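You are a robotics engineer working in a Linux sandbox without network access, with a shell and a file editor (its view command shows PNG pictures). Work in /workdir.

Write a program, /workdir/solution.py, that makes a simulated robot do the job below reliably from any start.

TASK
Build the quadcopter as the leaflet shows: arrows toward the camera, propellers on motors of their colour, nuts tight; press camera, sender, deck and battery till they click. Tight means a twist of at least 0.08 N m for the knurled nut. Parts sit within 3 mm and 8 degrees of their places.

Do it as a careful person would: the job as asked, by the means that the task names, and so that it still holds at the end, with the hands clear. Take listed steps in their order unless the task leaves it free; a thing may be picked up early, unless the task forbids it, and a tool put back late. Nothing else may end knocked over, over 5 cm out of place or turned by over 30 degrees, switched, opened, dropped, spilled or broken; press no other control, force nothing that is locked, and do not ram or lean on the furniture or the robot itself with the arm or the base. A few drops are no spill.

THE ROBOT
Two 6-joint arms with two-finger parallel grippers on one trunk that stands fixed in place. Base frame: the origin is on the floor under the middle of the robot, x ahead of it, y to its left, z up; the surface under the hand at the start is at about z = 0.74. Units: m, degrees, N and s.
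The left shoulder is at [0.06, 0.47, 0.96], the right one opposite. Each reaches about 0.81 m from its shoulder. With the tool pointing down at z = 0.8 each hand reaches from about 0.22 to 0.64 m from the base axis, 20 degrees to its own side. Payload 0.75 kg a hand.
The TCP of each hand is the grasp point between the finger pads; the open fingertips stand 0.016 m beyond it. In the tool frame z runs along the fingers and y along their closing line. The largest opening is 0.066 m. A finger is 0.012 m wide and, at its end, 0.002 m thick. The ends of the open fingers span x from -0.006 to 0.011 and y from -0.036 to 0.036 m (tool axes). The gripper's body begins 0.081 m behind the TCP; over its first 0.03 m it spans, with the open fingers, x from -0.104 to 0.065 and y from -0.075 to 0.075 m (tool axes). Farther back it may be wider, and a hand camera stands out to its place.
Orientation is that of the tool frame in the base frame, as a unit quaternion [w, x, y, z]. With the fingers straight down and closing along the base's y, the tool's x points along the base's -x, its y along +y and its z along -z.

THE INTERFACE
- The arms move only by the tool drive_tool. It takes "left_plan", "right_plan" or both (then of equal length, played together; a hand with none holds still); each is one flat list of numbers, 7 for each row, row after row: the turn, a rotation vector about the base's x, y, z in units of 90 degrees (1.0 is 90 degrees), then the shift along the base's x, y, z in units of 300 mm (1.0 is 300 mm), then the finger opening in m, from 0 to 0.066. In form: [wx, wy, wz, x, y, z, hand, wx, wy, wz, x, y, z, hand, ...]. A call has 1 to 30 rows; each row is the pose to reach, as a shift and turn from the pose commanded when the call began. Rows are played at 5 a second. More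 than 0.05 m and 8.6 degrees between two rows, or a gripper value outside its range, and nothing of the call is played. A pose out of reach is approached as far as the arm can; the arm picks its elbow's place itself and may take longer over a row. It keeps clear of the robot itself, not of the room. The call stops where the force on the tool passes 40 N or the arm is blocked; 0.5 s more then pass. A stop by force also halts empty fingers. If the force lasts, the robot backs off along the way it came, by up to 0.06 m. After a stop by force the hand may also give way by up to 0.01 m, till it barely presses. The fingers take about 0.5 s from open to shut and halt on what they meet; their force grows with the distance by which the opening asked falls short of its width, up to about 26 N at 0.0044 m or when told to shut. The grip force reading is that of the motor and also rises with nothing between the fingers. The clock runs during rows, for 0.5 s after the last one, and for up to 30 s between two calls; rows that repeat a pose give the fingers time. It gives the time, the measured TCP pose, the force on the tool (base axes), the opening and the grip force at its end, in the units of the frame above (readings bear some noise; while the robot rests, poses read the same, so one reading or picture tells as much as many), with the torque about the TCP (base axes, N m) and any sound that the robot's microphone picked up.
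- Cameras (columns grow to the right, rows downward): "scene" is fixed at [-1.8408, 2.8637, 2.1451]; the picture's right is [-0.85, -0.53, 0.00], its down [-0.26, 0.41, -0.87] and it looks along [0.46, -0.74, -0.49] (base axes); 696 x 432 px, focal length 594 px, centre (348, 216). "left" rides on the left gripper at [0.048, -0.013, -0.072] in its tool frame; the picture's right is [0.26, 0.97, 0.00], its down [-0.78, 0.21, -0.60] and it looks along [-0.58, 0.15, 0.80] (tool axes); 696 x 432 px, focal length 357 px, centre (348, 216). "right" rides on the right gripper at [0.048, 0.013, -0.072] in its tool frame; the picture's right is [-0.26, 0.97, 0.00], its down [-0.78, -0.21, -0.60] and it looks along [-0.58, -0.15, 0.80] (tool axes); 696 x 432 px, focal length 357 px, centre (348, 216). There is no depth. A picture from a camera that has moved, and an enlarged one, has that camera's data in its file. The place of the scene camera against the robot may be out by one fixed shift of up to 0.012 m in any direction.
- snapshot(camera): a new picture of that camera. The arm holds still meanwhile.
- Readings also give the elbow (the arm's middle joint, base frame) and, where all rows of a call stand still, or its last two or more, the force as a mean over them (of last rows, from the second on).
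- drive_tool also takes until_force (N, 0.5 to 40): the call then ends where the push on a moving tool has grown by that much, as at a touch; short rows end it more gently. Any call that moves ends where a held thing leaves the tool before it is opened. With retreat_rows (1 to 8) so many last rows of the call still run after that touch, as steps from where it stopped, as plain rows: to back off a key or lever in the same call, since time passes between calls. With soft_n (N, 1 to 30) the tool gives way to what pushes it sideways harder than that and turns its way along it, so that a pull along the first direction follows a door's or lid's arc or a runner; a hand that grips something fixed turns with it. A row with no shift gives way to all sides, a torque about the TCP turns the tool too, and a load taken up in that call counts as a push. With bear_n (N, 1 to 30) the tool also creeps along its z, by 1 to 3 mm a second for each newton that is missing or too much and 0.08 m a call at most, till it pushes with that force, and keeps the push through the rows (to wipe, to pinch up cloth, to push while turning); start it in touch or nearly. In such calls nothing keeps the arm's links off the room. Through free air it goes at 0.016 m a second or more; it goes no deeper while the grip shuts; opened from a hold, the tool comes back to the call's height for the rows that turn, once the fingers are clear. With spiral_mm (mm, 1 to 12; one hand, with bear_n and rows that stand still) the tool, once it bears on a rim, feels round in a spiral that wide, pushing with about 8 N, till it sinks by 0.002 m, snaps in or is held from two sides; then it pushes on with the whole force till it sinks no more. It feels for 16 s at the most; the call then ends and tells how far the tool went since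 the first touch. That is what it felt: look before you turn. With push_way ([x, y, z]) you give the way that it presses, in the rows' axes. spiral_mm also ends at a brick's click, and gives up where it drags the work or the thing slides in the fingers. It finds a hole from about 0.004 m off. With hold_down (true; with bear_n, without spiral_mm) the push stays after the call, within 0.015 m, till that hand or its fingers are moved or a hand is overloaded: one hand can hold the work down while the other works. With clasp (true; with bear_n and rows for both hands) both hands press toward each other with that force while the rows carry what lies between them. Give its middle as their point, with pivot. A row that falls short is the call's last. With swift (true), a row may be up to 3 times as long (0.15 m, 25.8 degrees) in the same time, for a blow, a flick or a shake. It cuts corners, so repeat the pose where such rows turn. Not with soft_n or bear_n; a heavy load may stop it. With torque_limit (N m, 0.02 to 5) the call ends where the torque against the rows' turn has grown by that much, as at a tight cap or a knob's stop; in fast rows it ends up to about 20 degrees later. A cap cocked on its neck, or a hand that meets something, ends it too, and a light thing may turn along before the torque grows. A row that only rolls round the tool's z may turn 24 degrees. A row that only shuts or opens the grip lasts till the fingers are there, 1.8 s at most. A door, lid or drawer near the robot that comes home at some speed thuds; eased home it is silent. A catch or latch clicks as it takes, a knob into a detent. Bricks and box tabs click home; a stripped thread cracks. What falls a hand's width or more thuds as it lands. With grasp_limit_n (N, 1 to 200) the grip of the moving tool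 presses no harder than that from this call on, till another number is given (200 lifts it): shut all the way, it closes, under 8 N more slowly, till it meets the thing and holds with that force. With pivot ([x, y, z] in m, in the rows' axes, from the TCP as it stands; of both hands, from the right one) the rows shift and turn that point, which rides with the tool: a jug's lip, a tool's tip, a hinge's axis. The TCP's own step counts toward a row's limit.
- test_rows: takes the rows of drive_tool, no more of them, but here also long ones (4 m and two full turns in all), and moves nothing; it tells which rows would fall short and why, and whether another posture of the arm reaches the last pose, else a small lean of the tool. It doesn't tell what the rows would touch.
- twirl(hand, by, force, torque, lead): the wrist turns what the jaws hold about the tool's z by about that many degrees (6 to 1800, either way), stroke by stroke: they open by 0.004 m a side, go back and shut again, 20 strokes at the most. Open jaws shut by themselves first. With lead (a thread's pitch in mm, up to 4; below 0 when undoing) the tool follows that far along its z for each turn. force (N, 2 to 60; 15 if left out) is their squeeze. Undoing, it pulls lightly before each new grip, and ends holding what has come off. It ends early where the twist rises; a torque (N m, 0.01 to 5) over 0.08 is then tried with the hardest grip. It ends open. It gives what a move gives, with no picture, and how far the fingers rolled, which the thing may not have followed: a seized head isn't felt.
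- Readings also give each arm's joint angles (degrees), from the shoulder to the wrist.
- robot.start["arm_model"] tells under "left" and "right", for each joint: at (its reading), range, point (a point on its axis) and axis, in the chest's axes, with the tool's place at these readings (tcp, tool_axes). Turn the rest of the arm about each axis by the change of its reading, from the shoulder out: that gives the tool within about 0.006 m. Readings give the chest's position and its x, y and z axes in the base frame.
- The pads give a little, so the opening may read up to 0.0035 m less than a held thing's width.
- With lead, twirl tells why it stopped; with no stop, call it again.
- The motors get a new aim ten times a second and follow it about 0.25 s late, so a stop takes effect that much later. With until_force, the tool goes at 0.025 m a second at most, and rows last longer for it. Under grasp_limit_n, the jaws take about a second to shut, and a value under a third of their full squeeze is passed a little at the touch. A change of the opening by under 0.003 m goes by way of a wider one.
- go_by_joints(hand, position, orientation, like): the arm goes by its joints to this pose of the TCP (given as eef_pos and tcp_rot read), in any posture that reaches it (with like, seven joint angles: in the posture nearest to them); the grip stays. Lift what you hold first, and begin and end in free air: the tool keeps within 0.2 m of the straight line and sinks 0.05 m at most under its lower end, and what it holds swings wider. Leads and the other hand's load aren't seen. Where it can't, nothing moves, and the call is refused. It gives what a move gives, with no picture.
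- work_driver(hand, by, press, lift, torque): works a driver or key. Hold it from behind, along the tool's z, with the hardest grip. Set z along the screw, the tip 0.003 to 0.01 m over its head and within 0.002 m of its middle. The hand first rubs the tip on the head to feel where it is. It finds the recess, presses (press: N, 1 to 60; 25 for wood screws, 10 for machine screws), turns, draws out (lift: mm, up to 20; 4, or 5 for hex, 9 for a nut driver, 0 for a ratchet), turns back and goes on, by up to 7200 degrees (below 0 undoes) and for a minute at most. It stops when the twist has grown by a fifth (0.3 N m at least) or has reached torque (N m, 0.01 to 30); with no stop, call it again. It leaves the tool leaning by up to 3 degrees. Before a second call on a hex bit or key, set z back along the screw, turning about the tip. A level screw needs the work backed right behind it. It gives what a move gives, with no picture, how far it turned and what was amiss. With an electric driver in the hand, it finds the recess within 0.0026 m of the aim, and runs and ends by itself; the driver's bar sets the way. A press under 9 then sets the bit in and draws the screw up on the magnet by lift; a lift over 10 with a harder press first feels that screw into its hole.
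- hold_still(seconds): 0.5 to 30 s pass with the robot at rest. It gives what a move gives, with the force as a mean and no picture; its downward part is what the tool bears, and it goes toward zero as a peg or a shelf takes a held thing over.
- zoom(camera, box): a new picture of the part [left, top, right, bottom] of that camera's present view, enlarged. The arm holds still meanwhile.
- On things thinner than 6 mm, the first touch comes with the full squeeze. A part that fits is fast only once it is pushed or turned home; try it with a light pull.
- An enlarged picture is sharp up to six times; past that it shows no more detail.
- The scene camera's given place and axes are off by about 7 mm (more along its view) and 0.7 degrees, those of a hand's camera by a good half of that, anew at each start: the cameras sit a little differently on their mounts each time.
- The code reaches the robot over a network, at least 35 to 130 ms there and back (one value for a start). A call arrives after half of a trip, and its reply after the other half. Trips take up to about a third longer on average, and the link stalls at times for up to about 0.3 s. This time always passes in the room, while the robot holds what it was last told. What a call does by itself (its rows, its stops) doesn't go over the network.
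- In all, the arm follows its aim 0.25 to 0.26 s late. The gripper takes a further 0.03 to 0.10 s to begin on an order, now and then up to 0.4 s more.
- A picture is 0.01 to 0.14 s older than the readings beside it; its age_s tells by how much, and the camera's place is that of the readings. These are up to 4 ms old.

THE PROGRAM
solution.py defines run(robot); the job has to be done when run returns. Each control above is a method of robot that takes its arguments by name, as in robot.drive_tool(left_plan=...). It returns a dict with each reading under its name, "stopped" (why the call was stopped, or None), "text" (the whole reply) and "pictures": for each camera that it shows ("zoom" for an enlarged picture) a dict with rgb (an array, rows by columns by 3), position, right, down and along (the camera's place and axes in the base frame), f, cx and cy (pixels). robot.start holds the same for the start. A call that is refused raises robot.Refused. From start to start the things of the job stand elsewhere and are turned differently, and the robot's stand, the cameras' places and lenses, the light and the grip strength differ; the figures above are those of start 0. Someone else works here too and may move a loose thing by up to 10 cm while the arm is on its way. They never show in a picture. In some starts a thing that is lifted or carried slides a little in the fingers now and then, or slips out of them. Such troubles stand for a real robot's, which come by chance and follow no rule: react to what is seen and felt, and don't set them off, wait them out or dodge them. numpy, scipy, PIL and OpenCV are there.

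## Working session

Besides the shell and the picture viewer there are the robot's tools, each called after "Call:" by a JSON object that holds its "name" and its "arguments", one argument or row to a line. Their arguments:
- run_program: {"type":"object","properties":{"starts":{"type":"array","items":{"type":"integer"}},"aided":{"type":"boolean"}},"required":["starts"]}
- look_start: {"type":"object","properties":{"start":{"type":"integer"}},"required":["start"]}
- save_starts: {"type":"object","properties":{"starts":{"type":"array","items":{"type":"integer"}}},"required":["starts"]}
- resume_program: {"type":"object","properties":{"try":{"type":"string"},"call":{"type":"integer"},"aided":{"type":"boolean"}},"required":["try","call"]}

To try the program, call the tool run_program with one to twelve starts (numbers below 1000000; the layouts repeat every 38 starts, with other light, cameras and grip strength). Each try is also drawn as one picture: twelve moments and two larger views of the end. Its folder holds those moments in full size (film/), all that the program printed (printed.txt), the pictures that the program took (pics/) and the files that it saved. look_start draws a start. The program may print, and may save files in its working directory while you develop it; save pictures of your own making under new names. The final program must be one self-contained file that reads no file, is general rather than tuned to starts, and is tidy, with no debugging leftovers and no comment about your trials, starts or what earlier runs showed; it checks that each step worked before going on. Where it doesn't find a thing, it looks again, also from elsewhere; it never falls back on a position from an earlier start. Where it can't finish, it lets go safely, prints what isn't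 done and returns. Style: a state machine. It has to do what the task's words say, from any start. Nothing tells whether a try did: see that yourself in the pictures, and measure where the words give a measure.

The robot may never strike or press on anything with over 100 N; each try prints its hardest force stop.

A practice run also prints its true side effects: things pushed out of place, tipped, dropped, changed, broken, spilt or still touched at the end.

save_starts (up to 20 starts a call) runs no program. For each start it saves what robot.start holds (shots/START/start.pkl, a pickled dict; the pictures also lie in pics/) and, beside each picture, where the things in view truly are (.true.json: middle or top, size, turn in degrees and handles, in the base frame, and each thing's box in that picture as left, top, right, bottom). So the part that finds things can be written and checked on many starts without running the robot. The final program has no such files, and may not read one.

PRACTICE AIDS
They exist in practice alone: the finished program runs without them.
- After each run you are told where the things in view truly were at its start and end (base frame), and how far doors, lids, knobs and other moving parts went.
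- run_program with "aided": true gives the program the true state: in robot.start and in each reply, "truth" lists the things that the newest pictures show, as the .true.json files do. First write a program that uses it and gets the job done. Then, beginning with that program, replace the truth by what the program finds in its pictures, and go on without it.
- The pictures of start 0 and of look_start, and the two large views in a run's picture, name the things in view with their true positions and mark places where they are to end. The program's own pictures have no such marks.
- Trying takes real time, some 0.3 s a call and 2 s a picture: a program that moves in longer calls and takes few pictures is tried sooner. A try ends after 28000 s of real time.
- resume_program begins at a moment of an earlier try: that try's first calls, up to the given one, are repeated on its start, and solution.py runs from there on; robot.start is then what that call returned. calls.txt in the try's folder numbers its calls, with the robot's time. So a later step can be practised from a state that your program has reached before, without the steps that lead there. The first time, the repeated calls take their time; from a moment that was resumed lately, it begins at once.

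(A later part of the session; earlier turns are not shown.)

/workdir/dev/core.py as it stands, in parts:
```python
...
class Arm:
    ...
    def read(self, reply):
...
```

```bash
cd /workdir/dev; cat sm.py rp.py multi.py mf.py tr.py dbg.py harness.py | head -300
```

```text
"""sm.py run_dir... [-v]: one line per move; without -v only the unusual ones"""
import sys,re,glob
v='-v' in sys.argv
for a in [x for x in sys.argv[1:] if x[0]!='-']:
  for d in sorted(glob.glob('/workdir/runs/'+a+('' if 'start' in a else '_*'))):
    L=open(d+'/out.txt').read().split('\n'); out=[]; cur=None; last=None
    def new(t,n):
        global cur
        cur=dict(t=t,n=n,ins=0,notes=[],last='',snap=''); out.append(cur)
    new('begin',0); n=0; t=0
    for l in L:
        m=re.match(r'#(\d+) (\w+) (\d+)s',l)
        if m:
            n=int(m[1]); t=m[3]; last=m[2]
            if m[2] in('screw','check','finish'): new(m[2],n)
            elif m[2] in('search','drag','push') or m[2]=='survey' and n>10: cur['notes'].append(f'{m[2]}#{n}')
        elif l.startswith('MOVE'):
            m=re.match(r'MOVE (.*) (left|right) cost (\S+) tilt (\S+) (\S+) gaps (\S+) (\S+) .* (\w+)$',l)
            new(f'{m[1]} {m[2][0]} {m[8]} t{m[4]}/{m[5]} g{float(m[6]):.0f}/{float(m[7]):.0f}',n)
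        elif 'MISFIT' in l: cur['ins']+=1; cur['last']=re.sub(r'\s+',' ',re.search(r'\[.*?\]',l)[0])
        elif l.startswith('   sounds'): cur['snap']=l.split('F')[0][9:].strip()
        elif l.startswith('   NOTE'): cur['last']+=l[7:]
        elif l.startswith('   ') and 'File' not in l or not l: pass
        else: cur['notes'].append(re.sub(r'the |where it was','',l[:80])+f'#{n}')
    print('==',d[14:],f'{n} calls {t}s moves {len(out)}')
    key=lambda c:(c['t'][:8],re.sub(r'[#\d.]+','',str(c['notes']))); prev=[]
    for c in out:
        prev.append(key(c))
        if c['notes'] and prev.count(key(c))>2: continue
        if v or c['notes'] or c['ins']>13: print(f" #{c['n']} {c['t']}",f"n{c['ins']}" if c['ins'] else '',c['last'],c['snap'],' | '.join(c['notes']))
"""replay helpers. CLI: rp.py run cols size n[:name]... -> /tmp/m.png (name: crop round that fit; '-' no overlay)"""
from dv import *
KINDS={k.name:k for k in [*KIT,FRAMES[0]]}
class Run:
    def __init__(s,d):
        s.d=d if d[0]=='/' else '/workdir/runs/'+d; s.V={}; s.fits=[]; s.mis=[]
        with open(s.d+'/fits.pkl','rb') as f:
            while True:
                try: e=pickle.load(f)
                except Exception: break
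                if 'view' in e: s.V[e['view']]=e
                elif 'fit' in e: s.fits.append(e)
                else: s.mis.append(e)
        s._log=None; s.kinds=dict(KINDS)
        f=[f for f in s.fits if f['fit']=='frame' and f['q']>0.3]
        if f: f=f[0]; s.kinds['frame']=max(FRAMES,key=lambda k:refine(k.shape,f['T'],[s.view(f['views'][0])],f['T'],f['cov'],rounds=((3,1,1),)).quality)
    @property
    def log(s):
        s._log=s._log or load(s.d); return s._log
    def view(s,n):
        e=s.V[n]; rgb=cv2.imread(glob.glob(f'{s.d}/img/{n:04d}_*.jpg')[0])[...,::-1].copy()
        v=View(dict(rgb=rgb,f=e['f'],cx=348,cy=216),e['gain'],e['mount'],e['tool'],Shape(finger_solids(e['width'],0.8))); v.n=n; v.hand=e['hand']; v.q=e['q']; v.width=e['width']; return v
    def others(s,f): return [(s.kinds[a].shape,T) for a,T in f['others']]
    def at(s,n,name=None): return [f for f in s.fits if f['views'][0]==n and (not name or name in f['fit'])]
    def state(s,n): return pickle.load(open(max(f for f in glob.glob(s.d+'/state*.pkl') if int(f[-8:-4])<=n),'rb'))
    def show(s,n,name=None,size=400,overlay=True):
        v=s.view(n); fs=list({f['fit']:f for f in s.at(n,name)}.values()); k=3 if name else 2
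        im=cv2.resize(v.rgb[...,::-1],None,fx=k,fy=k,interpolation=cv2.INTER_CUBIC); allp=[]
        for f in fs:
            sh=s.kinds[f['fit']].shape; o=Outline(sh,f['T'],v,s.others(f),most=2000); allp.append(v.project(apply(f['T'],sh.corners))[0]*k)
            if len(o.points)<2 or not overlay: continue
            o.measure(f['T'],3); m,w,_=o.residuals(f['T'],0.8); P=(o.place(f['T'])[0]+0.5)*k-0.5
            for p,ww in zip(P,w/o.weight): cv2.circle(im,(int(p[0]*16),int(p[1]*16)),12 if name else 22,(255,255,0) if ww>0.3 else (255,0,255),-1,cv2.LINE_AA,4)
        if name:
            P=np.concatenate(allp); c=(P.min(0)+P.max(0))/2; z=max(P.max(0)-P.min(0))*1.3+60
            im=cv2.warpAffine(im,np.array([[size/z,0,size/2-c[0]*size/z],[0,size/z,size/2-c[1]*size/z]]),(size,size),flags=cv2.INTER_AREA)
        else: im=cv2.resize(im,(size,size*432//696),interpolation=cv2.INTER_AREA)
        return label(im,f"{n} {s.V[n]['tag']} "+' '.join(f"{f['fit'][:5]} {f['q']:.2f}/{f['support']:.0f}" for f in fs))
if __name__=='__main__':
    r=Run(sys.argv[1]); ims=[]
    for a in sys.argv[4:]:
        n,_,name=a.strip('-').partition(':'); ims.append(r.show(max(k for k in r.V if k<=int(n) and (not name or r.at(k,name))),name,int(sys.argv[3]),a[-1]!='-'))
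    sheet(ims,int(sys.argv[2]))
"""multi.py cols size run:start:n[:name][-] ..."""
from rp import *
R={}; ims=[]; size=int(sys.argv[2])
for a in sys.argv[3:]:
    p=a.strip('-').split(':'); d=f'{int(p[0]):03d}_start{p[1]}'; r=R.get(d) or R.setdefault(d,Run(d)); name=p[3] if len(p)>3 else None
    im=r.show(max(k for k in r.V if k<=int(p[2]) and (not name or r.at(k,name))),name,size,a[-1]!='-'); ims.append(im)
h=max(i.shape[0] for i in ims); sheet([cv2.copyMakeBorder(i,0,h-i.shape[0],0,0,0) for i in ims],int(sys.argv[1]))
"""mf.py run a-b ...: compact misfit trace"""
import sys,re
L=open(f'/workdir/runs/{sys.argv[1]}/out.txt').read().split('\n')
for a in sys.argv[2:]:
    a,b=map(int,a.split('-')); n=0; o=[]; q=[]
    for l in L:
        m=re.match(r'     (\d+) (.*) q(\S+) s(\d+)',l)
        if m: n=int(m[1]); q.append(m[3][1:]+'/'+m[4])
        if 'MISFIT' in l:
            v,F=[x.split() for x in re.findall(r'\[(.*?)\]',l)]
            if a<=n<=b: o.append(f"{n} t{float(v[0]):.0f},{float(v[1]):.0f} {v[3]},{v[4]},{v[5]} F{float(F[2]):.0f}"+(' '+' '.join(q) if len(q)>2 and len(q)<5 else ''))
        if not m: q=[]
    print(' | '.join(o),'\n')
"""tr.py run name a-b: truth changes of things whose name contains name"""
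import sys,numpy as np
from rec import load
L=load('/workdir/runs/'+sys.argv[1]); a,b=map(int,sys.argv[3].split('-')); last={}
shown=0
for e in L[a:b]:
    for x in e['r'].get('truth') or []:
        if sys.argv[2] in x['name']:
            s=np.r_[np.array(x['centre'])*1000,x.get('yaw',0),x.get('tilt',0)]
            if x['name'] not in last or np.abs(s-last[x['name']]).max()>float((sys.argv+[2])[4]): shown+=1; shown>25 and sys.exit(); print(e["n"],e["tag"],x["name"],s.round(1).tolist()); last[x['name']]=s
import sys,time,pickle,traceback
sys.path.insert(0,'/workdir/dev')
from rec import Rec
np.set_printoptions(precision=1,suppress=True,linewidth=170)
def run(robot):
    robot=Rec(robot); real=sys.stdout; sys.stdout=open('out.txt','w',buffering=1); t0=time.time(); fits=open('fits.pkl','wb'); job=Job(robot); cur=[None]; G=globals()
    def wrap(name):
        f=getattr(Job,name)
        def g(s):
            robot.tag=name; m=s.move
            if name=='approach' or name=='carry' and cur[0]=='choose':
                print(f"MOVE {m.thing.kind.name} {m.hand.hand} cost {m.cost:.1f} tilt",*[round(180-tilt_of(T@m.grasp.T)) for T in(m.start,m.goal)],'gaps',m.start_gap,m.goal_gap,'from',m.start[:3,3],'to',m.goal[:3,3],'seat' if m.step else 'drag' if m.dragged else 'spot')
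            if name=='choose': pickle.dump(dict(n=robot._n,ground=s.room.ground[::4,::4],bare=s.room.bare[::4,::4],F=s.room.frame.T,trays=[t.T for t in s.room.trays],parts=[(t.kind.name,t.T,t.seat) for t in s.room.parts],done=[x.done for x in s.steps],arms={h.hand:(h.offsets,h.mount,h.gain) for h in s.hands}),open(f'state{robot._n:04d}.pkl','wb'))
            print(f'#{robot._n} {name} {time.time()-t0:.0f}s'); cur[0]=name
            r=f(s)
            if name=='screw': print('   NOTE twist',getattr(s,'tw',0),s.hand.sounds)
            if name in('insert','press'): print('   sounds',s.hand.sounds,'F',s.hand.force,'tq',s.hand.torque.round(2).tolist())
            if name=='calibrate': print('   offsets',*[h.offsets for h in s.hands],np.array(s.calibration.trusts),'missing',[k.name for k in KIT if s.room.missing(k)])
            return r
        setattr(Job,name,g)
    for st in State:
        if st.name!='DONE': wrap(st.name.lower())
    look=Arm.look
    def look2(s):
        v=look(s); v.n=robot._n-1; v.width=s.width; pickle.dump(dict(view=v.n,hand=s.hand,tool=v.tool,q=s.q,mount=s.mount,gain=s.gain,width=s.width,f=v.f,tag=cur[0]),fits); return v
    Arm.look=look2
    loc=G['locate']; names={k.shape:k.name for k in [*KIT,*FRAMES]}
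    def locate2(shape,guesses,views,cov,reach,others=(),**kw):
        f=loc(shape,guesses,views,cov,reach,others,**kw); nm=names.get(shape)
        pickle.dump(dict(fit=nm,views=[v.n for v in views],T=f.T,guess=guesses[0],cov=cov,reach=reach,q=f.quality,support=f.support,others=[(names.get(a),T) for a,T in others if a in names],tag=cur[0]),fits); fits.flush()
        print(f'     {views[0].n} {nm} q{f.quality:.2f} s{f.support:.0f}',difference(f.T,guesses[0])); return f
    G['locate']=locate2
    mf=Job.misfit
    def misfit2(s,*a):
        m=mf(s,*a); print('   MISFIT',s.hand.load.kind.name,m,'F',s.hand.force,s.hand.sounds); pickle.dump(dict(misfit=m,kind=s.hand.load.kind.name,n=robot._n-1,tool=s.hand.tool,hand=s.hand.hand,tag=cur[0],hold=s.hand.hold),fits); return m
    Job.misfit=misfit2
    tw=Arm.twist
    def tw2(s): t=tw(s); job.tw=round(t,2); print('     twist',job.tw); return t
    Arm.twist=tw2
    if 'PATCH' in G: PATCH(job,robot)
    try: job.run()
    except Exception: traceback.print_exc(file=sys.stdout); print('CRASH',file=real)
    print('left',sum(not s.done for s in job.steps),f'{time.time()-t0:.0f}s cpu {time.process_time():.0f}',file=real)
# MODES={start:('flip',[names])|('drop',n)|('bias',mm)}
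import os
def PATCH(job,robot):
    start=int(os.getcwd().split('start')[-1]); mode,arg=MODES.get(start,(None,None)); rng=np.random.default_rng(start); room,P=job.room,job.planner; K={k.name:k for k in KIT}
    def states(st):
        while st not in(State.CHOOSE,State.FINISH):
            try: st=getattr(job,st.name.lower())()
            except (Trouble,robot.Refused) as t: print(f'{st.name}: {t}'); st=State.RECOVER if st is not State.RECOVER else State.CHOOSE
            if st is State.SURVEY and room.trays: break
    def do(m): job.move=m; job.views=[]; job.take_over(); states(State.CARRY if job.hand.load else State.APPROACH)
    def find(part,fallback=None):
        if fallback is not None: part.T=fallback
        job.lose(part); before=list(room.parts); n=robot._n
        pickle.dump(dict(n=n,kind=part.kind.name,T=part.T,ground=room.ground[::4,::4],bare=room.bare[::4,::4],F=room.frame.T,trays=[t.T for t in room.trays],parts=[(t.kind.name,t.T,t.seat) for t in room.parts]),open(f'lost{n:04d}.pkl','wb'))
        states(State.SEARCH); job.lost=None
        new=[p for p in room.parts if p not in before and p.kind is part.kind]
        print('FOUND',part.kind.name,[(p.middle.round().tolist(),p.T[2,:3].round(1).tolist()) for p in new],'expected',None if fallback is None else fallback[2,:3].round(1).tolist())
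        if fallback is not None and (not new or part.kind.rest(new[0].T) is not part.kind.rest(fallback) or norm(new[0].middle-part.middle)>40):
            room.parts[:]=before+[part]; return part
        return new[0] if new else None
    def flip():
        states(State.START)
        seq={'nut':[rx(90),rx(180)],'camera':[rx(-90),[ry(90),ry(180)][start%2]],'battery':[rx(90),[ry(90),ry(180)][start%2]],'deck':[rx(101)],'power board':[rx(101)],'flight board':[rx(101)],'standoff':[rx(90)],'sender':[ry(90)]}
        for name in arg:
            kind=K[name]; part=min(room.loose(kind),key=lambda p:p.T[0,3]); ends=kind.ends
            for target in seq[name]:
                for _ in range(4):
                    kind.ends=[target]+([target@rz(a) for a in(90,180,270)] if 'board' in name else []); h=room.heights([part]); goals=P.spots(part,h,kind.ends)
                    m=P.transfer(part,goals,h,grasps=kind.turnovers(kind.rest(part.T))); kind.ends=ends
                    if not m: print('NO TUMBLE',name); break
                    job.lost=None; do(m); arrived=norm(part.T-m.goal)<12
                    if not arrived and job.lost: part=find(part) or part
                    if arrived and m.index<len(goals):
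                        T=part.T
                        if -0.5<m.goal[2,2]<-0.1:
                            T=m.goal; c=apply(T,kind.shape.corners); foot=c[c[:,2].argmin()]; T=pose(foot,swing(T[:3,2],-UP))@pose(-foot)@T; T=raised(T,foot[2]-apply(T,kind.shape.corners)[:,2].min())
                        part=find(part,T); break
            print('RIGHTING',name)
            for _ in range(6):
                if kind.rest(part.T)[2,2]>0.9: break
                h=room.heights([part]); m=P.righting(part) or P.transfer(part,P.spots(part,h,[np.eye(3)]),h)
                if not m: print('NO RIGHTING',name); break
                job.lost=None; do(m)
                if job.lost: part=find(part)
                if not part: break
            print('END',name,part and part.T[2,:3].round(1).tolist())
        job.finish()
    def drop():
        states(State.START); kinds=[NUT,NUT,NUT,CAMERA,FLIGHT_BOARD,POWER_BOARD,DECK,BATTERY,SPACER,PROPELLERS[BLUE],PROPELLERS[GREEN],SENDER,STANDOFF,STANDOFF]; used=[]
        def carry():
            hand=job.hand; print(f'#{robot._n} carry 0s'); robot.tag='carry'; play=Arm.play
            def play2(s,aims,openings=None,**kw):
                k=int(rng.integers(1,len(aims))); return play(s,aims[:k+3],[0]*k+[OPEN]*3,**kw)
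            goal=hand.above(job.over_goal(0),24); Arm.play=play2
            try: hand.travel(goal)
            except Trouble: pass
            Arm.play=play; hand.load=None; hand.stopped=''; return State.CHOOSE
        job.carry=carry
        for i in rng.permutation(len(kinds))[:arg]:
            kind=kinds[i]; steps=[s for s in job.steps if s.kind is kind]; parts=[p for p in room.loose(kind) if p not in used]
            if not parts: continue
            part=parts[0]; m=P.transfer(part,np.array([room.frame.T@s.seat for s in steps]),room.heights([part])) or P.clearing(part)
            if m: do(m); used.append(find(part))
        job.finish()
    if mode=='bias':
        mf=Job.misfit; bias={}
        def misfit(s,*a):
            m=mf(s,*a); return m+bias.setdefault(s.move.step,np.r_[0,0,0,arg*rz(rng.uniform(0,360))[:,0]])
        Job.misfit=misfit
    elif mode: job.run=dict(flip=flip,drop=drop)[mode]
```

```bash
cd /workdir/dev; python sm.py 023 | cut -c1-260 | head -90
```

```text
== 023_start10 959 calls 2890s moves 34
 #456 blue propeller r seat t0/0 g13/13 n17 [ 0.2 -0.5 0. 0.2 0.2 -0.1]  
 #959 finish    The quadcopter is built.#959
== 023_start14 1202 calls 3363s moves 41
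 #471 green propeller r seat t0/0 g13/13 n16 [ 0.3 -1.8 0. 0.4 -0.1 0. ]  
 #615 nut r seat t0/0 g13/13 n7 [-0.9 0.6 0. 2.6 -0.1 -1.8]  INSPECT: nut does not sit in its place#644
 #677 screw    SCREW: fingers missed nut#677 | search#719 | survey#728
 #839 nut r seat t25/25 g13/13 n10 [ 1.2 -2.1 -0.1 -0.4 0.2 -6.9]  INSERT: nut does not go in#855
 #871 nut r seat t23/24 g0/13 n8 [ 1.3 -2.5 -0.2 -0.8 -1.2 -7. ]  INSERT: nut does not go in#874
 #898 frame r spot t5/5 g13/13    CARRY: stopped in row 11 (right hand): force on tool passed its limit at#909
 #990 nut r spot t44/45 g13/13    GRASP: fingers shut to 0.0 mm on nut#993
 #1003 nut r spot t44/45 g13/13    APPROACH: nut is not #1003 | search#1006 | survey#1014
 #1082 nut l seat t0/0 g13/13    APPROACH: nut is not #1082 | search#1085 | survey#1093
 #1138 nut l spot t50/50 g13/13    There is no way to fit nut as things lie.#1141 | search#1142 | survey#1148 | There is no way to fit nut as things lie.#1193 | search#1193 | survey#1202
 #1202 finish    Not done: nut, nut, battery#1202
== 023_start16 1006 calls 2871s moves 40
 #492 blue propeller r seat t1/1 g13/13 n16 [ 0.1 -1.3 -0. 0.5 0.2 -0.5]  
 #701 frame r spot t6/5 g13/13    SET_DOWN: a pose is out of reach#714
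 #947 battery l spot t39/51 g13/13    APPROACH: battery is not #948 | search#951
 #1006 finish    The quadcopter is built.#1006
== 023_start2 1197 calls 3173s moves 46
 #422 blue propeller r seat t0/0 g13/13 n14 [ 1.2 -1. 0. -0. 0.2 -0.2]  
 #517 blue propeller l seat t10/10 g13/13    GRASP: fingers did not get round blue propeller#520
 #530 blue propeller l seat t10/10 g13/13    GRASP: fingers did not get round blue propeller#532
 #544 blue propeller r seat t25/25 g13/13    CARRY: blue propeller slipped out of fingers#556 | search#558
 #756 nut r seat t0/0 g13/13 n8 [ 1. 0.1 -0.1 1. 1. 1.5]  INSPECT: nut is not #786 | search#789
 #797 nut r seat t0/0 g13/13    APPROACH: nut is not #797 | search#800
 #1197 finish    The quadcopter is built.#1197
== 023_start29 1143 calls 3197s moves 29
 #366 deck l seat t1/0 g13/13    CARRY: deck slipped out of fingers#376 | search#378
 #414 blue propeller r seat t0/0 g13/13 n14 [-0.8 -0.5 -0.2 -0. 0.2 0.1]  
 #459 green propeller r seat t1/0 g13/13 n14 [ 0.5 -0.6 -0.2 0.1 0.4 -0.2]  
 #521 blue propeller l seat t0/0 g13/13 n15 [-0.8 -0.7 -0.1 -0.2 -0.6 0.3]  
 #834 battery r drag t35/35 g13/13    drag#844 | search#847
 #855 battery l drag t45/45 g13/13    drag#865 | search#868 | There is no way to fit battery as things lie.#877 | search#877 | There is no way to fit battery as things lie.#885 | search#885 | There is no way to fit battery as things lie.#893 | search#893 | The
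 #1143 finish    Not done: battery#1143
== 023_start3 1092 calls 3162s moves 47
 #401 blue propeller r seat t1/0 g13/13 n16 [ 1.6 -1.7 0. -0.2 0.3 0.1]  
 #778 nut r seat t15/15 g13/13 n4 [-0.1 -0.7 0.2 0.5 0.8 -0.5]  INSPECT: nut does not sit in its place#801
 #807 nut l spot t44/45 g13/13    APPROACH: nut is not #807 | search#810
 #822 nut l spot t44/45 g8/13    GRASP: fingers did not get round nut#824 | There is no way to fit nut as things lie.#835 | search#836
 #846 nut l spot t0/0 g13/13    GRASP: fingers shut to 11.8 mm on nut#848
 #864 nut l spot t41/48 g13/8    APPROACH: nut is not #864 | search#867
 #1022 battery l seat t20/20 g13/13 n13 [-0.9 -0.5 -0.4 1. 0. -5.8]  INSERT: battery does not go in#1037
 #1092 finish    Not done: blue propeller#1092
== 023_start31 1190 calls 3809s moves 39
 #466 blue propeller r seat t5/5 g13/13 n14 [ 0.4 0.2 0.1 -0.1 0. 0.3]  INSPECT: blue propeller does not sit in its place#508
 #511 blue propeller l seat t0/0 g13/13 n17 [-1.2 -1.3 -0.2 0.3 0.3 -0. ]  
 #560 green propeller r seat t0/0 g13/13 n19 [ 0.4 -0.9 0.1 0.1 -0.4 -0.3]  
 #757 nut r seat t15/15 g5/13    ALIGN: nut slipped out of fingers#773 | search#776
 #942 screw    SCREW: fingers missed nut#942 | search#975
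 #1007 nut r spot t45/45 g13/13    APPROACH: nut is not #1007 | search#1010
 #1018 nut r spot t0/0 g3/13    APPROACH: nut is not #1018 | search#1021 | survey#1029
 #1075 nut r seat t0/0 g13/13    ALIGN: frame is not #1087 | search#1090 | survey#1098 | SURVEY: nut slipped out of fingers#1098 | search#1124 | survey#1133
 #1179 nut r spot t45/45 g13/13    APPROACH: nut is not #1179 | search#1182 | survey#1190
 #1190 finish    Not done: nut, nut, battery#1190
== 023_start4 973 calls 2862s moves 32
 #274 standoff l seat t5/5 g13/13    GRASP: stopped in row 9 (left hand): force on tool passed its limit at 4#277
 #440 blue propeller r seat t1/0 g13/13 n16 [-1.5 -0.6 -0.1 0.7 -0. -0.8]  
 #973 finish    The quadcopter is built.#973
== 023_start6 988 calls 2829s moves 32
 #625 nut r seat t0/0 g13/13    APPROACH: nut is not #625 | search#628
 #988 finish    The quadcopter is built.#988
== 023_start7 917 calls 2780s moves 31
 #468 green propeller r seat t0/0 g13/13 n16 [ 0.8 -0.8 -0.1 0.2 -0.2 -0. ]  
 #803 nut r seat t5/5 g13/13    There is no way to fit nut as things lie.#805 | search#805
 #917 finish    The quadcopter is built.#917
```

```bash
cd /workdir/dev; cat > seg.py <<'E'
"""seg.py run a-b: raw trace between calls"""
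import sys,re
L=open(f'/workdir/runs/{sys.argv[1]}/out.txt').read().split('\n')
for s in sys.argv[2:]:
  a,b=map(int,s.split('-')); n=0; k=0
  for l in L:
    m=re.match(r'(?:#|     )(\d+) ',l)
    if m: n=int(m[1])
    if a<=n<=b and k<60: k+=1; print(re.sub(r' +',' ',l)[:170])
E
python seg.py 023_start3 790-812; python seg.py 023_start14 632-650
```

```text
#790 carry 2348s
#791 align 2355s
 791 nut q0.50 s37 [ 0.1 -0.1 0. -0. 0. 0. ]
 791 frame q0.60 s327 [ 0.1 -0.4 -1.4 1.4 2.9 -0.9]
 791 nut q0.52 s39 [ 0.2 0. 0. -0. 0.1 0. ]
 791 frame q0.60 s335 [ 0.1 -0.4 -0.1 -0.1 -0. -0.9]
 MISFIT nut [ -0.2 0. -1.4 2.3 3.4 -16.1] F [-1. -0.9 1.8] 
#793 insert 2359s
 793 nut q0.59 s44 [ 0.1 0.1 0. -0. 0. 0. ]
 793 frame q0.66 s335 [-0.1 -0.2 0.1 -0.2 -0.2 -1.1]
 MISFIT nut [-0.5 0. 0.3 -2.2 -1.2 -6. ] F [-3.9 -6.7 0.5] 
 795 nut q0.58 s44 [ 0.1 -0. -0. -0. 0. 0. ]
 795 frame q0.68 s324 [-0.3 -0.2 0.1 0.3 -0.1 -0.9]
 MISFIT nut [ 0. -0.7 0.2 0.7 1.1 -1.2] F [-2.4 -4.1 0.5] 
 797 nut q0.59 s43 [ 0.1 -0. -0. 0. 0. 0. ]
 797 frame q0.68 s324 [-0.2 -0.2 -0. -0.1 0.2 -1.1]
 MISFIT nut [-0.1 -0.7 0.2 0.5 0.8 -0.5] F [-6.6 -7.4 5.8] 
 sounds F [-6.6 -7.4 5.8] tq [0.0, -0.01, 0.03]
#798 release 2367s
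#801 inspect 2375s
 802 nut q0.19 s19 [-0.2 0.1 14.5 -2.4 -1.1 -1.9]
 802 nut q0.25 s27 [ 0.1 -0.6 -10.3 -4.2 -7.6 -2. ]
 802 frame q0.55 s364 [-0.3 -0.1 -0.1 -0.1 0. -1.2]
INSPECT: the nut does not sit in its place
#803 recover 2378s
#804 choose 2379s
MOVE nut left cost 0.0 tilt 1 0 gaps 13.0 13.0 from [382.2 33.8 779.5] to [386.5 41.6 781.2] seat
#805 approach 2385s
 806 nut q0.25 s27 [-0.1 -0.3 -0.2 -1.1 10.3 -0.7]
 806 frame q0.44 s169 [-0. -0.2 0.2 -1.7 1.1 -0.9]
#807 choose 2390s
MOVE nut left cost 10.2 tilt 44 45 gaps 13.0 13.0 from [380.9 44.2 790.8] to [395.2 249. 752.3] spot
#807 approach 2392s
 808 nut q0.22 s33 [ 1.8 -1.8 -1.4 13.4 5.3 -6.5]
 808 nut q0.16 s23 [-2.3 0.9 -0.4 18.2 12.6 -0. ]
APPROACH: the nut is not where it was
#809 recover 2399s
#810 choose 2400s
#810 search 2400s
 811 frame q0.33 s444 [ 0.6 0.3 -0.3 -1. 0.9 0. ]
 632 nut q0.58 s46 [-0. 0.1 0. 0. -0. -0. ]
 632 frame q0.44 s90 [-0.1 0. 0. 0.3 -0. -0.2]
 MISFIT nut [-0.1 -0. 0.2 1. 0.5 -4.2] F [-1. -1.9 0.3] 
 634 nut q0.59 s47 [-0.1 0.1 0. -0. -0. -0. ]
 634 frame q0.43 s91 [-0. 0. 0.1 -0.1 0.3 -0.1]
 MISFIT nut [ 0.1 -0.2 0.3 1.6 0.8 -2.8] F [-0.9 -0.8 2.1] 
 636 nut q0.59 s47 [-0.2 0.1 0. -0. -0. -0. ]
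 636 frame q0.44 s91 [-0. 0.1 0. 0. 0.1 -0.4]
 MISFIT nut [ 0.4 -0.2 0.3 1.7 0.8 -2.9] F [-2.1 -3.2 6.1] 
 638 nut q0.50 s37 [ 0.6 -0.2 0. -0.2 -0.3 -0.1]
 638 frame q0.44 s90 [ 0. 0. -0.2 0.2 -0.3 -0.1]
 MISFIT nut [-0.3 0. 0. 3.1 0.3 -2.3] F [-0.1 -0.9 3.4] 
 640 nut q0.53 s39 [ 0.5 -0.2 0. 0.1 0.1 0. ]
 640 frame q0.45 s106 [-0.1 0. 0.1 -0.3 0. -0. ]
 MISFIT nut [-0.9 0.6 0. 2.6 -0.1 -1.8] F [-0.5 0.5 9. ] 
 sounds F [-0.5 0.5 9. ] tq [-0.14, 0.14, 0.0]
#641 release 1611s
#644 inspect 1623s
 645 nut q0.33 s35 [ -0.1 0.2 -17.8 -2.9 -2.5 -1.2]
 645 frame q0.48 s191 [-0. -0.3 -0. 0.3 0.4 -0.7]
INSPECT: the nut does not sit in its place
#646 recover 1626s
#647 choose 1627s
MOVE nut right cost 0.0 tilt 0 0 gaps 13.0 13.0 from [346.6 -70.7 782. ] to [349.5 -67.9 781.9] seat
#647 approach 1629s
 648 nut q0.36 s39 [-0. 0.1 -4.5 -0.1 -0.1 -0.3]
 648 frame q0.48 s193 [-0.1 -0.2 0. -0.2 -0.1 -0.7]
#649 choose 1633s
MOVE nut right cost 0.0 tilt 0 0 gaps 13.0 13.0 from [ 378.5 -247.8 746.2] to [349.4 -68. 782.2] seat
#649 approach 1635s
 650 nut q0.82 s89 [-0. -0.1 -0.1 -5.4 -0.4 0. ]
```

```bash
cd /workdir/dev; python multi.py 4 340 23:3:802:nut 23:3:802:nut- 23:14:645:nut 23:14:645:nut- 23:2:787:nut 23:2:787:nut- 23:31:509:prop 23:31:509:prop-
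```

```text
(no output)
```

View /tmp/m.png

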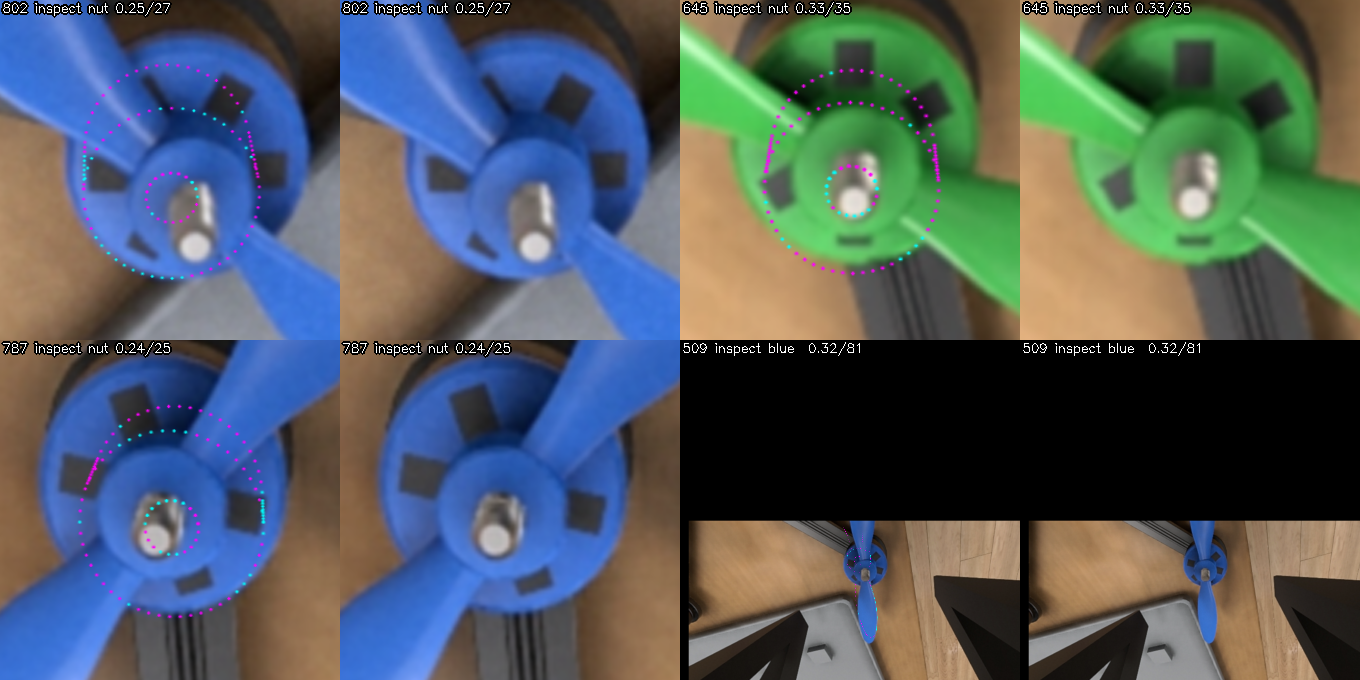

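```bash
cd /workdir; cat src/c_shapes.py; sed -n 1,60p src/b_solids.py
```

```text
# ---------------------------------------------------------------------------- the gripper

OPEN = 66.0
TIP = np.array([3.5, 0.0, 16.0])


def finger_solids(width, grow=0.0, length=48.0, traced=False):
    """The tapered ends of the two fingers and their roots, in the tool frame."""
    def section(back, bulge=0.0):
        return [[x, width / 2 + y, TIP[2] - back + (grow if back == 0 else 0)]
                for x in (-1.5 - 0.355 * back - grow, 8.5 + 0.204 * back + bulge + grow)
                for y in (0.098 * back - grow, min(1.55 + 0.435 * back, 25.5) + grow)]

    end = np.array(section(0) + section(length))
    root = np.array(section(47) + section(56, 9.5) + section(66, 10) + section(80))
    return [Hull(corners * [1, side, 1], DARK, traced and corners is end)
            for corners in (end, root) for side in (-1, 1)]


def rectangle(x0, x1, y0, y1, z, spacing, filled=False):
    xs, ys = (np.linspace(a, b, 2 + int(abs(b - a) / spacing)) for a, b in ((x0, x1), (y0, y1)))
    return [(x, y, z) for x in xs for y in ys if filled or x in xs[[0, -1]] or y in ys[[0, -1]]]


@functools.lru_cache(None)
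def gripper_points(shut, opened):
    """Points round the fingertips and the fingers as they move between two openings, and round the body."""
    def fingers(backs, spacing):
        return np.array([point for back in backs for side in (-1, 1) for point in rectangle(
            -1.5 - 0.355 * back, 8.5 + 0.204 * back + 10 * (back > 47),
            side * (shut / 2 + 0.098 * back), side * (opened / 2 + min(1.55 + 0.435 * back, 25.5)),
            TIP[2] - back, spacing)])

    rail = [(-32, 20, 77, -72), (-34, 23, 77, -85), (-36, 26, 77, -98)]
    camera = [(30, 60, 24, -70), (40, 68, 24, -82)]
    block = [(-104, -60, 26, -95), (-109, -60, 26, -110), (-114, -60, 26, -125), (-90, -60, 26, -140),
             (-50, 45, 45, -160), (-55, 55, 55, -220)]
    body = [point for part in (rail, camera, block) for level, (x0, x1, y, z) in enumerate(part)
            for point in rectangle(x0, x1, -y, y, z, 14, level == 0)]
    return fingers((0, 4, 9, 15), 3.5), fingers((22, 30, 40, 52, 66, 80), 9), np.array(body)


# ---------------------------------------------------------------------------- the kit

CORNERS = ((-1, -1), (1, -1), (1, 1), (-1, 1))
PLATE, MOTOR_TOP = 11.0, 30.0
STACK_PINS = [(15.25 * i, 15.25 * j) for i, j in CORNERS]
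DECK_PINS = [(17.0 * i, 46.0 * j) for i, j in CORNERS]
MOTORS = [(82.0 * i, 82.0 * j) for i, j in CORNERS]
MOTOR_COLOURS = (BLUE, GREEN, BLUE, GREEN)


def fence(y, half_x, half_y, wall, low, high, material):
    return [solid for i in (-1, 1) for solid in (
        box(i * (half_x + wall / 2), y, wall / 2, half_y, low, high, material),
        box(0, y + i * (half_y + wall / 2), half_x + wall, wall / 2, low, high, material))]


def carbon(outline, low, high, T=np.eye(4)):
    """A carbon plate: its sides mirror the table, so only its top face is traced."""
    return [prism(outline, high - 0.1, high, DARK, T=T),
            prism(outline, low, high - 0.1, METAL, False, T)]


def frame_solids(colours):
    half = [(15, -77), (23.9, -52), (23.9, 52), (16, 76)]
    solids = carbon(half + [(-x, y) for x, y in half], 6, PLATE)
    for (x, y), colour in zip(MOTORS, colours):
        solids += carbon([(20, 6.9), (20, -6.9), (105, -6.9), (105, 6.9)], 6, 10.8,
                         pose(R=rz(np.degrees(np.arctan2(y, x)))))
        solids += [rod(x, y, 7, 0, 6, METAL, False),
                   rod(x, y, 15.3, 10.7, 10.8, DARK), rod(x, y, 15.3, 6, 10.7, METAL, False),
                   rod(x, y, 13.9, 10.8, 26.4, METAL, False), rod(x, y, 13.9, 26.4, 28.9, colour),
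                   rod(x, y, 13, 28.4, MOTOR_TOP, colour), rod(x, y, 2.4, MOTOR_TOP, 46, METAL)]
        solids += [box(9, 0, 2.47, 2.08, 29.6, MOTOR_TOP + 0.02, DARK,
                       T=pose([x, y, 0], rz(60 * k))) for k in range(6)]
    solids += [rod(x, y, 1.45, PLATE, 30.7, METAL) for x, y in STACK_PINS]
    solids += [rod(x, y, 1.95, PLATE, 44, METAL) for x, y in DECK_PINS]
    solids += fence(-64, 9.95, 8.45, 2.4, PLATE, 14.8, ORANGE)
    solids += [box(11.55 * i, -64, 0.8, 7.9, 14.6, 18.8, ORANGE) for i in (-1, 1)]
    solids += fence(64, 12.45, 7.45, 2.1, PLATE, 15.9, GREY)
    return solids + arrow(-40.75, -33.9, -28.7, 5.5, 1.95, PLATE)


def grommets(material):
    return [solid for x, y in STACK_PINS
            for solid in (rod(x, y, 3.1, 0, 5.65, material), hole(x, y, 1.7, 0), hole(x, y, 1.7, 5.65))]


def power_board_solids():
    solids = [box(0, 0, 21.95, 20.95, 1.9, 3.55, RED), box(0, 0, 11.55, 13.85, 3.55, 4.9, RED),
              box(0, 0, 12, 12, 0.1, 1.9, DARK)]
    for i in (-1, 1):
        solids.append(box(5 * i, 18.1, 3.05, 2.65, 3.3, 3.65, METAL))
        solids += [box(17.5 * i, 7 * k, 2.3, 2.7, 0.9, 4.6, DARK) for k in (-1, 0, 1)]
    return solids + grommets(DARK) + arrow(-9.3, -0.87, 5.6, 6.7, 2.4, 4.9)


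def flight_board_solids():
    return [box(0, 0, 18.95, 18.95, 1.95, 3.55, BLUE), box(15, 0, 2.3, 6.1, 3.55, 5.2, WHITE),
            box(0, 0, 5.05, 5.05, 3.55, 4.6, DARK, T=pose([0, 5, 0], rz(45))),
            box(-14.4, 0, 3, 4.2, 3.55, 5.8, METAL), box(0, 0, 11, 11, 0.1, 1.95, DARK),
            *grommets(YELLOW), *arrow(-15.5, -8.4, -3, 5.7, 2.05, 3.55)]


def spacer_solids():
    return [box(0, 0, 19, 19, 0, 5, ORANGE), hole(0, 0, 10.9, 5),
            *[hole(x, y, 1.92, 5) for x, y in STACK_PINS]]


def camera_solids():
    lens = pose([0, 0, 12.2], rx(90))
    return [box(0, 0, 9.45, 7.9, 0, 19.9, WHITE), rod(0, 0, 5.4, 7.9, 12.5, DARK, T=lens),
            rod(0, 0, 6.95, 12.5, 18.1, DARK, T=lens)]


def sender_solids():
    return [box(0, 0, 12, 6.9, 0, 14.3, METAL), rod(0, 0, 3, 14.3, 20, METAL, False),
            rod(0, 0, 1.5, 20, 35.1, DARK), rod(0, 0, 5.55, 35.1, 42.2, RED),
            rod(0, 0, 4.3, 41.7, 44.1, RED)]


def deck_solids():
    outline = [(22 * i, 54 * j) for i, j in CORNERS]
    return [*carbon(outline, 0.02, 3), prism(outline, 0, 0.02, DARK), *fence(0, 17.9, 36.45, 3, 3, 12, ORANGE),
            *[hole(x, y, 2.7, z) for x, y in DECK_PINS for z in (0, 3)]]


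def battery_solids():
    return [box(0, 0, 17.2, 35.7, 0.5, 29.6, YELLOW),
            *[box(0, y, 7.8, 0.5, 16.3, 24.6, DARK) for y in (-35.6, 35.6)]]


def propeller_solids(colour):
    pitch = 1 if colour == BLUE else -1
    stations = ((6, 3.2, 1.7), (12, 3.7, 2.5), (20, 5.65, 3.0), (30, 6.95, 2.8), (42, 6.9, 2.2),
                (54, 5.3, 1.35), (60, 3.75, 0.85), (63.3, 1.0, 0.1))
    cuts = [[[x, way * pitch * y, 4 + way * z + skin] for way in (-1, 1) for skin in (-0.2, 0.2)]
            for x, y, z in stations]
    return [rod(0, 0, 6.85, 0, 7.9, colour), hole(0, 0, 2.47, 7.9),
            *[Hull(np.array(a + b) * [way, way, 1], colour)
              for way in (-1, 1) for a, b in zip(cuts, cuts[1:])]]


def standoff_solids():
    return [rod(0, 0, 4.77, 0, 28, ANODISED), hole(0, 0, 2.17, 28), hole(0, 0, 2.17, 0)]


def nut_solids():
    return [rod(0, 0, 8.32, 2, 12, METAL), rod(0, 0, 7.5, 0, 2, METAL),
            hole(0, 0, 2.43, 12), hole(0, 0, 2.43, 0)]


TRAY = np.array([130.0, 150.0])
RIM = Shape(fence(0, *TRAY - 3.2, 3.2, 0, 14, GREY) + [box(0, 0, *TRAY - 3, 0, 4, GREY, False)])
TRAY_OUTLINE = Shape([box(0, 0, *TRAY - 1.5, 2.4, 13.8, GREY)])
ELECTRONICS_RESTS = Shape([*[box(x, 54, 3, 30, 4, 11, GREY) for x in (-87, -63)],
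                           *[box(70, y, 10, 10, 4, 11, GREY) for y in (-95, -25, 45)],
                           *[rod(x, y, 2, 4, 14, GREY) for x in (-90, -46) for y in (-100, -50)]])


Grasp = namedtuple('Grasp', 'T width cost')


def grasp_pose(yaw, pitch, height, aside=0.0):
    """The tool's pose on a part, leaning about the line along which it closes."""
    R = rz(yaw) @ ry(180 - pitch)
    lean = R[:, 2] * [1, 1, 0]
    return pose((height + 3 * norm(lean)) * UP + 1.2 * lean + aside * rz(yaw)[:, 0] - R @ TIP, R)


class Kind:
    """What there is to know about one kind of part.

    mark: the colour that gives it away, where that is, and the size range of its patch.
    holds: (yaw of the tool, width, fingertip heights with the best first).
    asides: how far off its middle it may be held, away from the hand's camera, and at what cost.
    entry: how far above its seat it meets the first pin or wall.
    slides: from how far above its seat it slides home by itself or is pressed home.
    period: the turn after which it looks the same; reversible: so it does upside down.
    twins: the turns after which it only has the same outline.
    rests: the ways it can lie besides upright; lean: how far from level it tends to lie.
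    ends: the ways to set it down so that it can be stood up next, or topples upright.
    quality: the least share of its edges that must show for it to count as found.
    """

    def __init__(self, name, solids, mark, holds, entry=0, slides=2.6, period=360, reversible=False,
                 twins=(), rests=(), ends=(), lean=0.5, clicks=False, quality=0.2, asides=((0, 0),)):
        self.name, self.shape, self.holds = name, Shape(solids), holds
        self.colour, self.mark, self.sizes = mark[0], np.array(mark[1], float), mark[2:]
        self.entry, self.slides, self.period, self.twins = entry, slides, period, twins
        self.rests, self.ends = [np.eye(3), *rests], ends
        self.lean, self.clicks, self.quality = lean, clicks, quality
        self.height = self.shape.corners[:, 2].max()
        flips = [pose(), pose(self.height * UP, rx(180))][:1 + reversible]
        self.symmetries = np.array([pose(R=rz(yaw)) @ flip for flip in flips
                                    for yaw in range(0, 360, period or 15)])
        steepest = 90 if any(abs(R[2, 2]) < 0.5 for R in rests) else 45
        self.grasps = [Grasp(grasp_pose(yaw + flip, pitch, height, off), width, 1.5 * rank + cost)
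                       for yaw, width, heights in holds for rank, height in enumerate(heights)
                       for flip in (0, 180)[:1 + (period == 360)]
                       for pitch in range(-steepest, steepest + 1, 5) for off, cost in asides]

    def rest(self, T):
        """The way of lying that is nearest to a pose."""
        return max(self.rests, key=lambda R: ((T @ self.symmetries)[:, 2, :3] @ R[2]).max())

    def slant(self, T):
        """The angle between a pose and the nearest way of lying."""
        return np.degrees(np.arccos(min(((T @ self.symmetries)[:, 2, :3] @ self.rest(T)[2]).max(), 1)))

    def turns(self, rest, step):
        """The different-looking ways to turn it on the table as it lies."""
        full = (self.period or 1) if abs(rest[2, 2]) > 0.9 else 360
        return [rz(yaw) @ rest for yaw in range(0, full, step)]

    def tugs(self, T):
        """Crooked or far-off grasps that only serve to drag it, however it lies."""
        holds, points = [], apply(T, self.shape.points)
        middle = apply(T, self.shape.middles[0]) - 2 * UP
        for yaw in range(0, 180, 10):
            if self in FRAMES:
                holds += [(apply(T, [x, y, 19]), yaw, 27.8) for x, y in MOTORS]
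                continue
            along, across, _ = ((points - middle) @ rz(yaw)).T
            for off in np.ptp(along) * np.array([-0.27, 0, 0.27]):
                cut = across[np.abs(along - off) < 7]
                if len(cut) and 6 < np.ptp(cut) < OPEN - 13:
                    holds.append((middle + rz(yaw) @ [off, cut.min() + np.ptp(cut) / 2, 0], yaw,
                                  round(np.ptp(cut))))
        return [Grasp(inv(T) @ pose(point) @ grasp_pose(yaw + flip, pitch, 0), width,
                      width / 2 + 3 * norm(point - middle) / self.shape.radius)
                for point, yaw, width in holds for flip in (0, 180) for pitch in range(-45, 46, 5)]

    def turnovers(self, rest):
        """Grasps on its body, as it lies in one way, that serve to turn it on to an end."""
        body, grasps = self.shape.solids[0].corners, []
        for end, way, angle, depth in itertools.product(self.ends, (-1, 1), range(0, 53, 3), (1.5, 3)):
            axis = unit(np.cross(rest[2], end[2]).round(6))
            along = -turn(angle * axis) @ rest[2]
            R = np.c_[way * np.cross(axis, along), way * axis, along]
            if 0 < np.ptp(body @ axis) < OPEN - 13:
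                grasps.append(Grasp(pose(body.mean(0) + depth * along - R @ TIP, R),
                                    round(np.ptp(body @ axis), 1), 3 - depth))
        return grasps


FRAMES = [Kind('frame', frame_solids(colours), (ORANGE, (0, -64, 15), 12, 45), [(90, 47.8, (5,))])
          for colours in (MOTOR_COLOURS, MOTOR_COLOURS[::-1])]
QUARTERS = rz(90), rz(180), rz(270)
TOPPLING = rx(79), rx(-79), ry(79), ry(-79)
POWER_BOARD = Kind('power board', power_board_solids(), (RED, (0, 0, 4), 30, 62),
                   [(90, 43.9, (-0.3,)), (0, 41.9, (-0.3,))], 21, 5.5, twins=QUARTERS,
                   rests=(rx(180),), ends=TOPPLING)
SPACER = Kind('spacer', spacer_solids(), (ORANGE, (0, 0, 3), 30, 60), [(0, 38, (1.5,))], 15.4, 5.5,
              period=90)
FLIGHT_BOARD = Kind('flight board', flight_board_solids(), (BLUE, (0, 0, 3), 25, 56),
                    [(90, 37.9, (-0.3,)), (0, 37.9, (-0.3,))], 10.4, 5.5, twins=QUARTERS,
                    rests=(rx(180),), ends=TOPPLING, quality=0.16)
CAMERA = Kind('camera', camera_solids(), (WHITE, (0, 0, 10), 3, 24), [(90, 18.9, (12, 15.5))], 7.8,
              rests=(rx(-90), ry(90), ry(-90), ry(180)), ends=(rx(-90),), clicks=True, quality=0.33,
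              asides=((0, 0), (-3, 1), (3, 1)))
SENDER = Kind('sender', sender_solids(), (RED, (0, 0, 40), 7, 24),
              [(90, 24, (8, 11)), (0, 13.8, (8, 11))], 4.9, period=180, rests=(rx(90), ry(90)),
              clicks=True, quality=0.33, asides=((0, 0), (-3, 1), (3, 1)))
STANDOFF = Kind('standoff', standoff_solids(), (PURPLE, (0, 0, 14), 7, 60),
                [(0, 9.6, (18, 22))], 35, 8, period=0, reversible=True, rests=(rx(90),))
DECK = Kind('deck', deck_solids(), (ORANGE, (0, 0, 8), 65, 105), [(90, 41.8, (6, 8.5))], 7,
            period=180, rests=(rx(180),), ends=TOPPLING[:1], lean=5, clicks=True,
            asides=((-20, 0), (0, 5), (22, 5)))
PROPELLERS = {colour: Kind(name + ' propeller', propeller_solids(colour),
                           (colour, (0, 0, 4), 105, 145), [(0, 13.7, (3,))], 17, 10, period=180)
              for name, colour in (('blue', BLUE), ('green', GREEN))}
NUT = Kind('nut', nut_solids(), (HOLE, (0, 0, 12), 1.5, 10), [(0, 16.6, (4, 7.5))], 4, period=0,
           rests=(rx(90), rx(180)), ends=(rx(90),), quality=0.42)
BATTERY = Kind('battery', battery_solids(), (YELLOW, (0, 0, 15), 36, 115), [(90, 34.4, (16, 21))],
               9, period=180, rests=(rx(90), ry(90), ry(180)), ends=(rx(90),), lean=2, clicks=True,
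               twins=(ry(180),), asides=((-12, 0), (0, 3), (10, 3)))
KIT = {BATTERY: 1, DECK: 1, POWER_BOARD: 1, SPACER: 1, FLIGHT_BOARD: 1, PROPELLERS[BLUE]: 2,
       PROPELLERS[GREEN]: 2, SENDER: 1, STANDOFF: 4, NUT: 4, CAMERA: 1}
NUT_LOOSE, NUT_TIGHT = 43.0, 38.0


class Step:
    """One part's place on the frame, the part that sits there, and whether it is fast."""

    def __init__(self, kind, x, y, z):
        self.kind, self.seat, self.part, self.done = kind, pose([x, y, z]), None, False


def motor_colours(frame):
    return MOTOR_COLOURS if frame is FRAMES[0] else MOTOR_COLOURS[::-1]


def leaflet(frame):
    """The steps in the leaflet's order."""
    colours = motor_colours(frame)
    return [Step(POWER_BOARD, 0, 0, PLATE), Step(SPACER, 0, 0, 16.6), Step(FLIGHT_BOARD, 0, 0, 21.6),
            Step(CAMERA, 0, -64, PLATE), Step(SENDER, 0, 64, PLATE),
            *[Step(STANDOFF, x, y, PLATE) for x, y in DECK_PINS], Step(DECK, 0, 0, 39),
            *[Step(PROPELLERS[colour], x, y, MOTOR_TOP) for (x, y), colour in zip(MOTORS, colours)],
            *[Step(NUT, x, y, NUT_LOOSE) for x, y in MOTORS], Step(BATTERY, 0, 0, 42)]
# ---------------------------------------------------------------------------- solids

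(ANY, HOLE, METAL, DARK, GREY, WHITE, RED, ORANGE, YELLOW, GREEN, BLUE, PURPLE,
 ANODISED, WOOD) = range(14)


class Hull:
    """A convex solid. Its edges are sampled as (point, tangent, two face normals)."""

    def __init__(self, corners, material, traced=True):
        self.corners = np.asarray(corners, float)
        self.material, self.traced = material, traced
        hull = ConvexHull(self.corners)
        _, first, face = np.unique(hull.equations.round(5) + 0.0, axis=0, return_index=True,
                                   return_inverse=True)
        self.normals, self.offsets = hull.equations[first, :3], -hull.equations[first, 3]
        edges = {}
        for i, (triangle, others) in enumerate(zip(hull.simplices, hull.neighbors)):
            for k, j in enumerate(others):
                if hull.equations[i, :3] @ hull.equations[j, :3] < 0.9999:
                    edges[tuple(sorted(np.delete(triangle, k)))] = face[i], face[j]
        rows = []
        for (a, b), (f, g) in sorted(edges.items()):
            a, b = self.corners[a], self.corners[b]
            count = int(norm(b - a) / 1.0 + 0.37)
            rows += [[a + (b - a) * (k + 0.5) / count, unit(b - a), self.normals[f],
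                      self.normals[g]] for k in range(count)]
        self.samples = np.array(rows).reshape(-1, 4, 3)

    def edges(self, eye):
        return self.samples

    def hit(self, eye, rays):
        """Depth and surface normal where each ray enters."""
        slope = rays @ self.normals.T
        depth = (self.offsets - self.normals @ eye) / np.where(slope == 0, 1e-12, slope)
        entry = np.where(slope < 0, depth, -np.inf)
        near, far = entry.max(1), np.where(slope >= 0, depth, np.inf).min(1)
        return np.where((near < far) & (far > 0), near, np.inf), self.normals[entry.argmax(1)]

    def distance(self, points):
        return (points @ self.normals.T - self.offsets).max(1)


class Round:
    """A cylinder along the z axis of its pose."""

    def __init__(self, T, radius, height, material, traced=True):
        self.T, self.back, self.radius, self.height = T, inv(T), radius, height
        self.material, self.traced = material, traced
        angle = np.linspace(0, 2 * np.pi, max(20, int(6.3 * radius + 0.37)), endpoint=False)
        out = np.c_[np.cos(angle), np.sin(angle), 0 * angle] @ T[:3, :3].T
        axis = np.broadcast_to(T[:3, 2], out.shape)
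        self.samples = np.concatenate([
            np.stack([T[:3, 3] + radius * out + z * axis, np.cross(axis, out), out, way * axis], 1)
            for z, way in ((height, 1), (0, -1))])
        self.corners = self.samples[:, 0]

    def edges(self, eye):
        x, y, _ = apply(self.back, eye)
```

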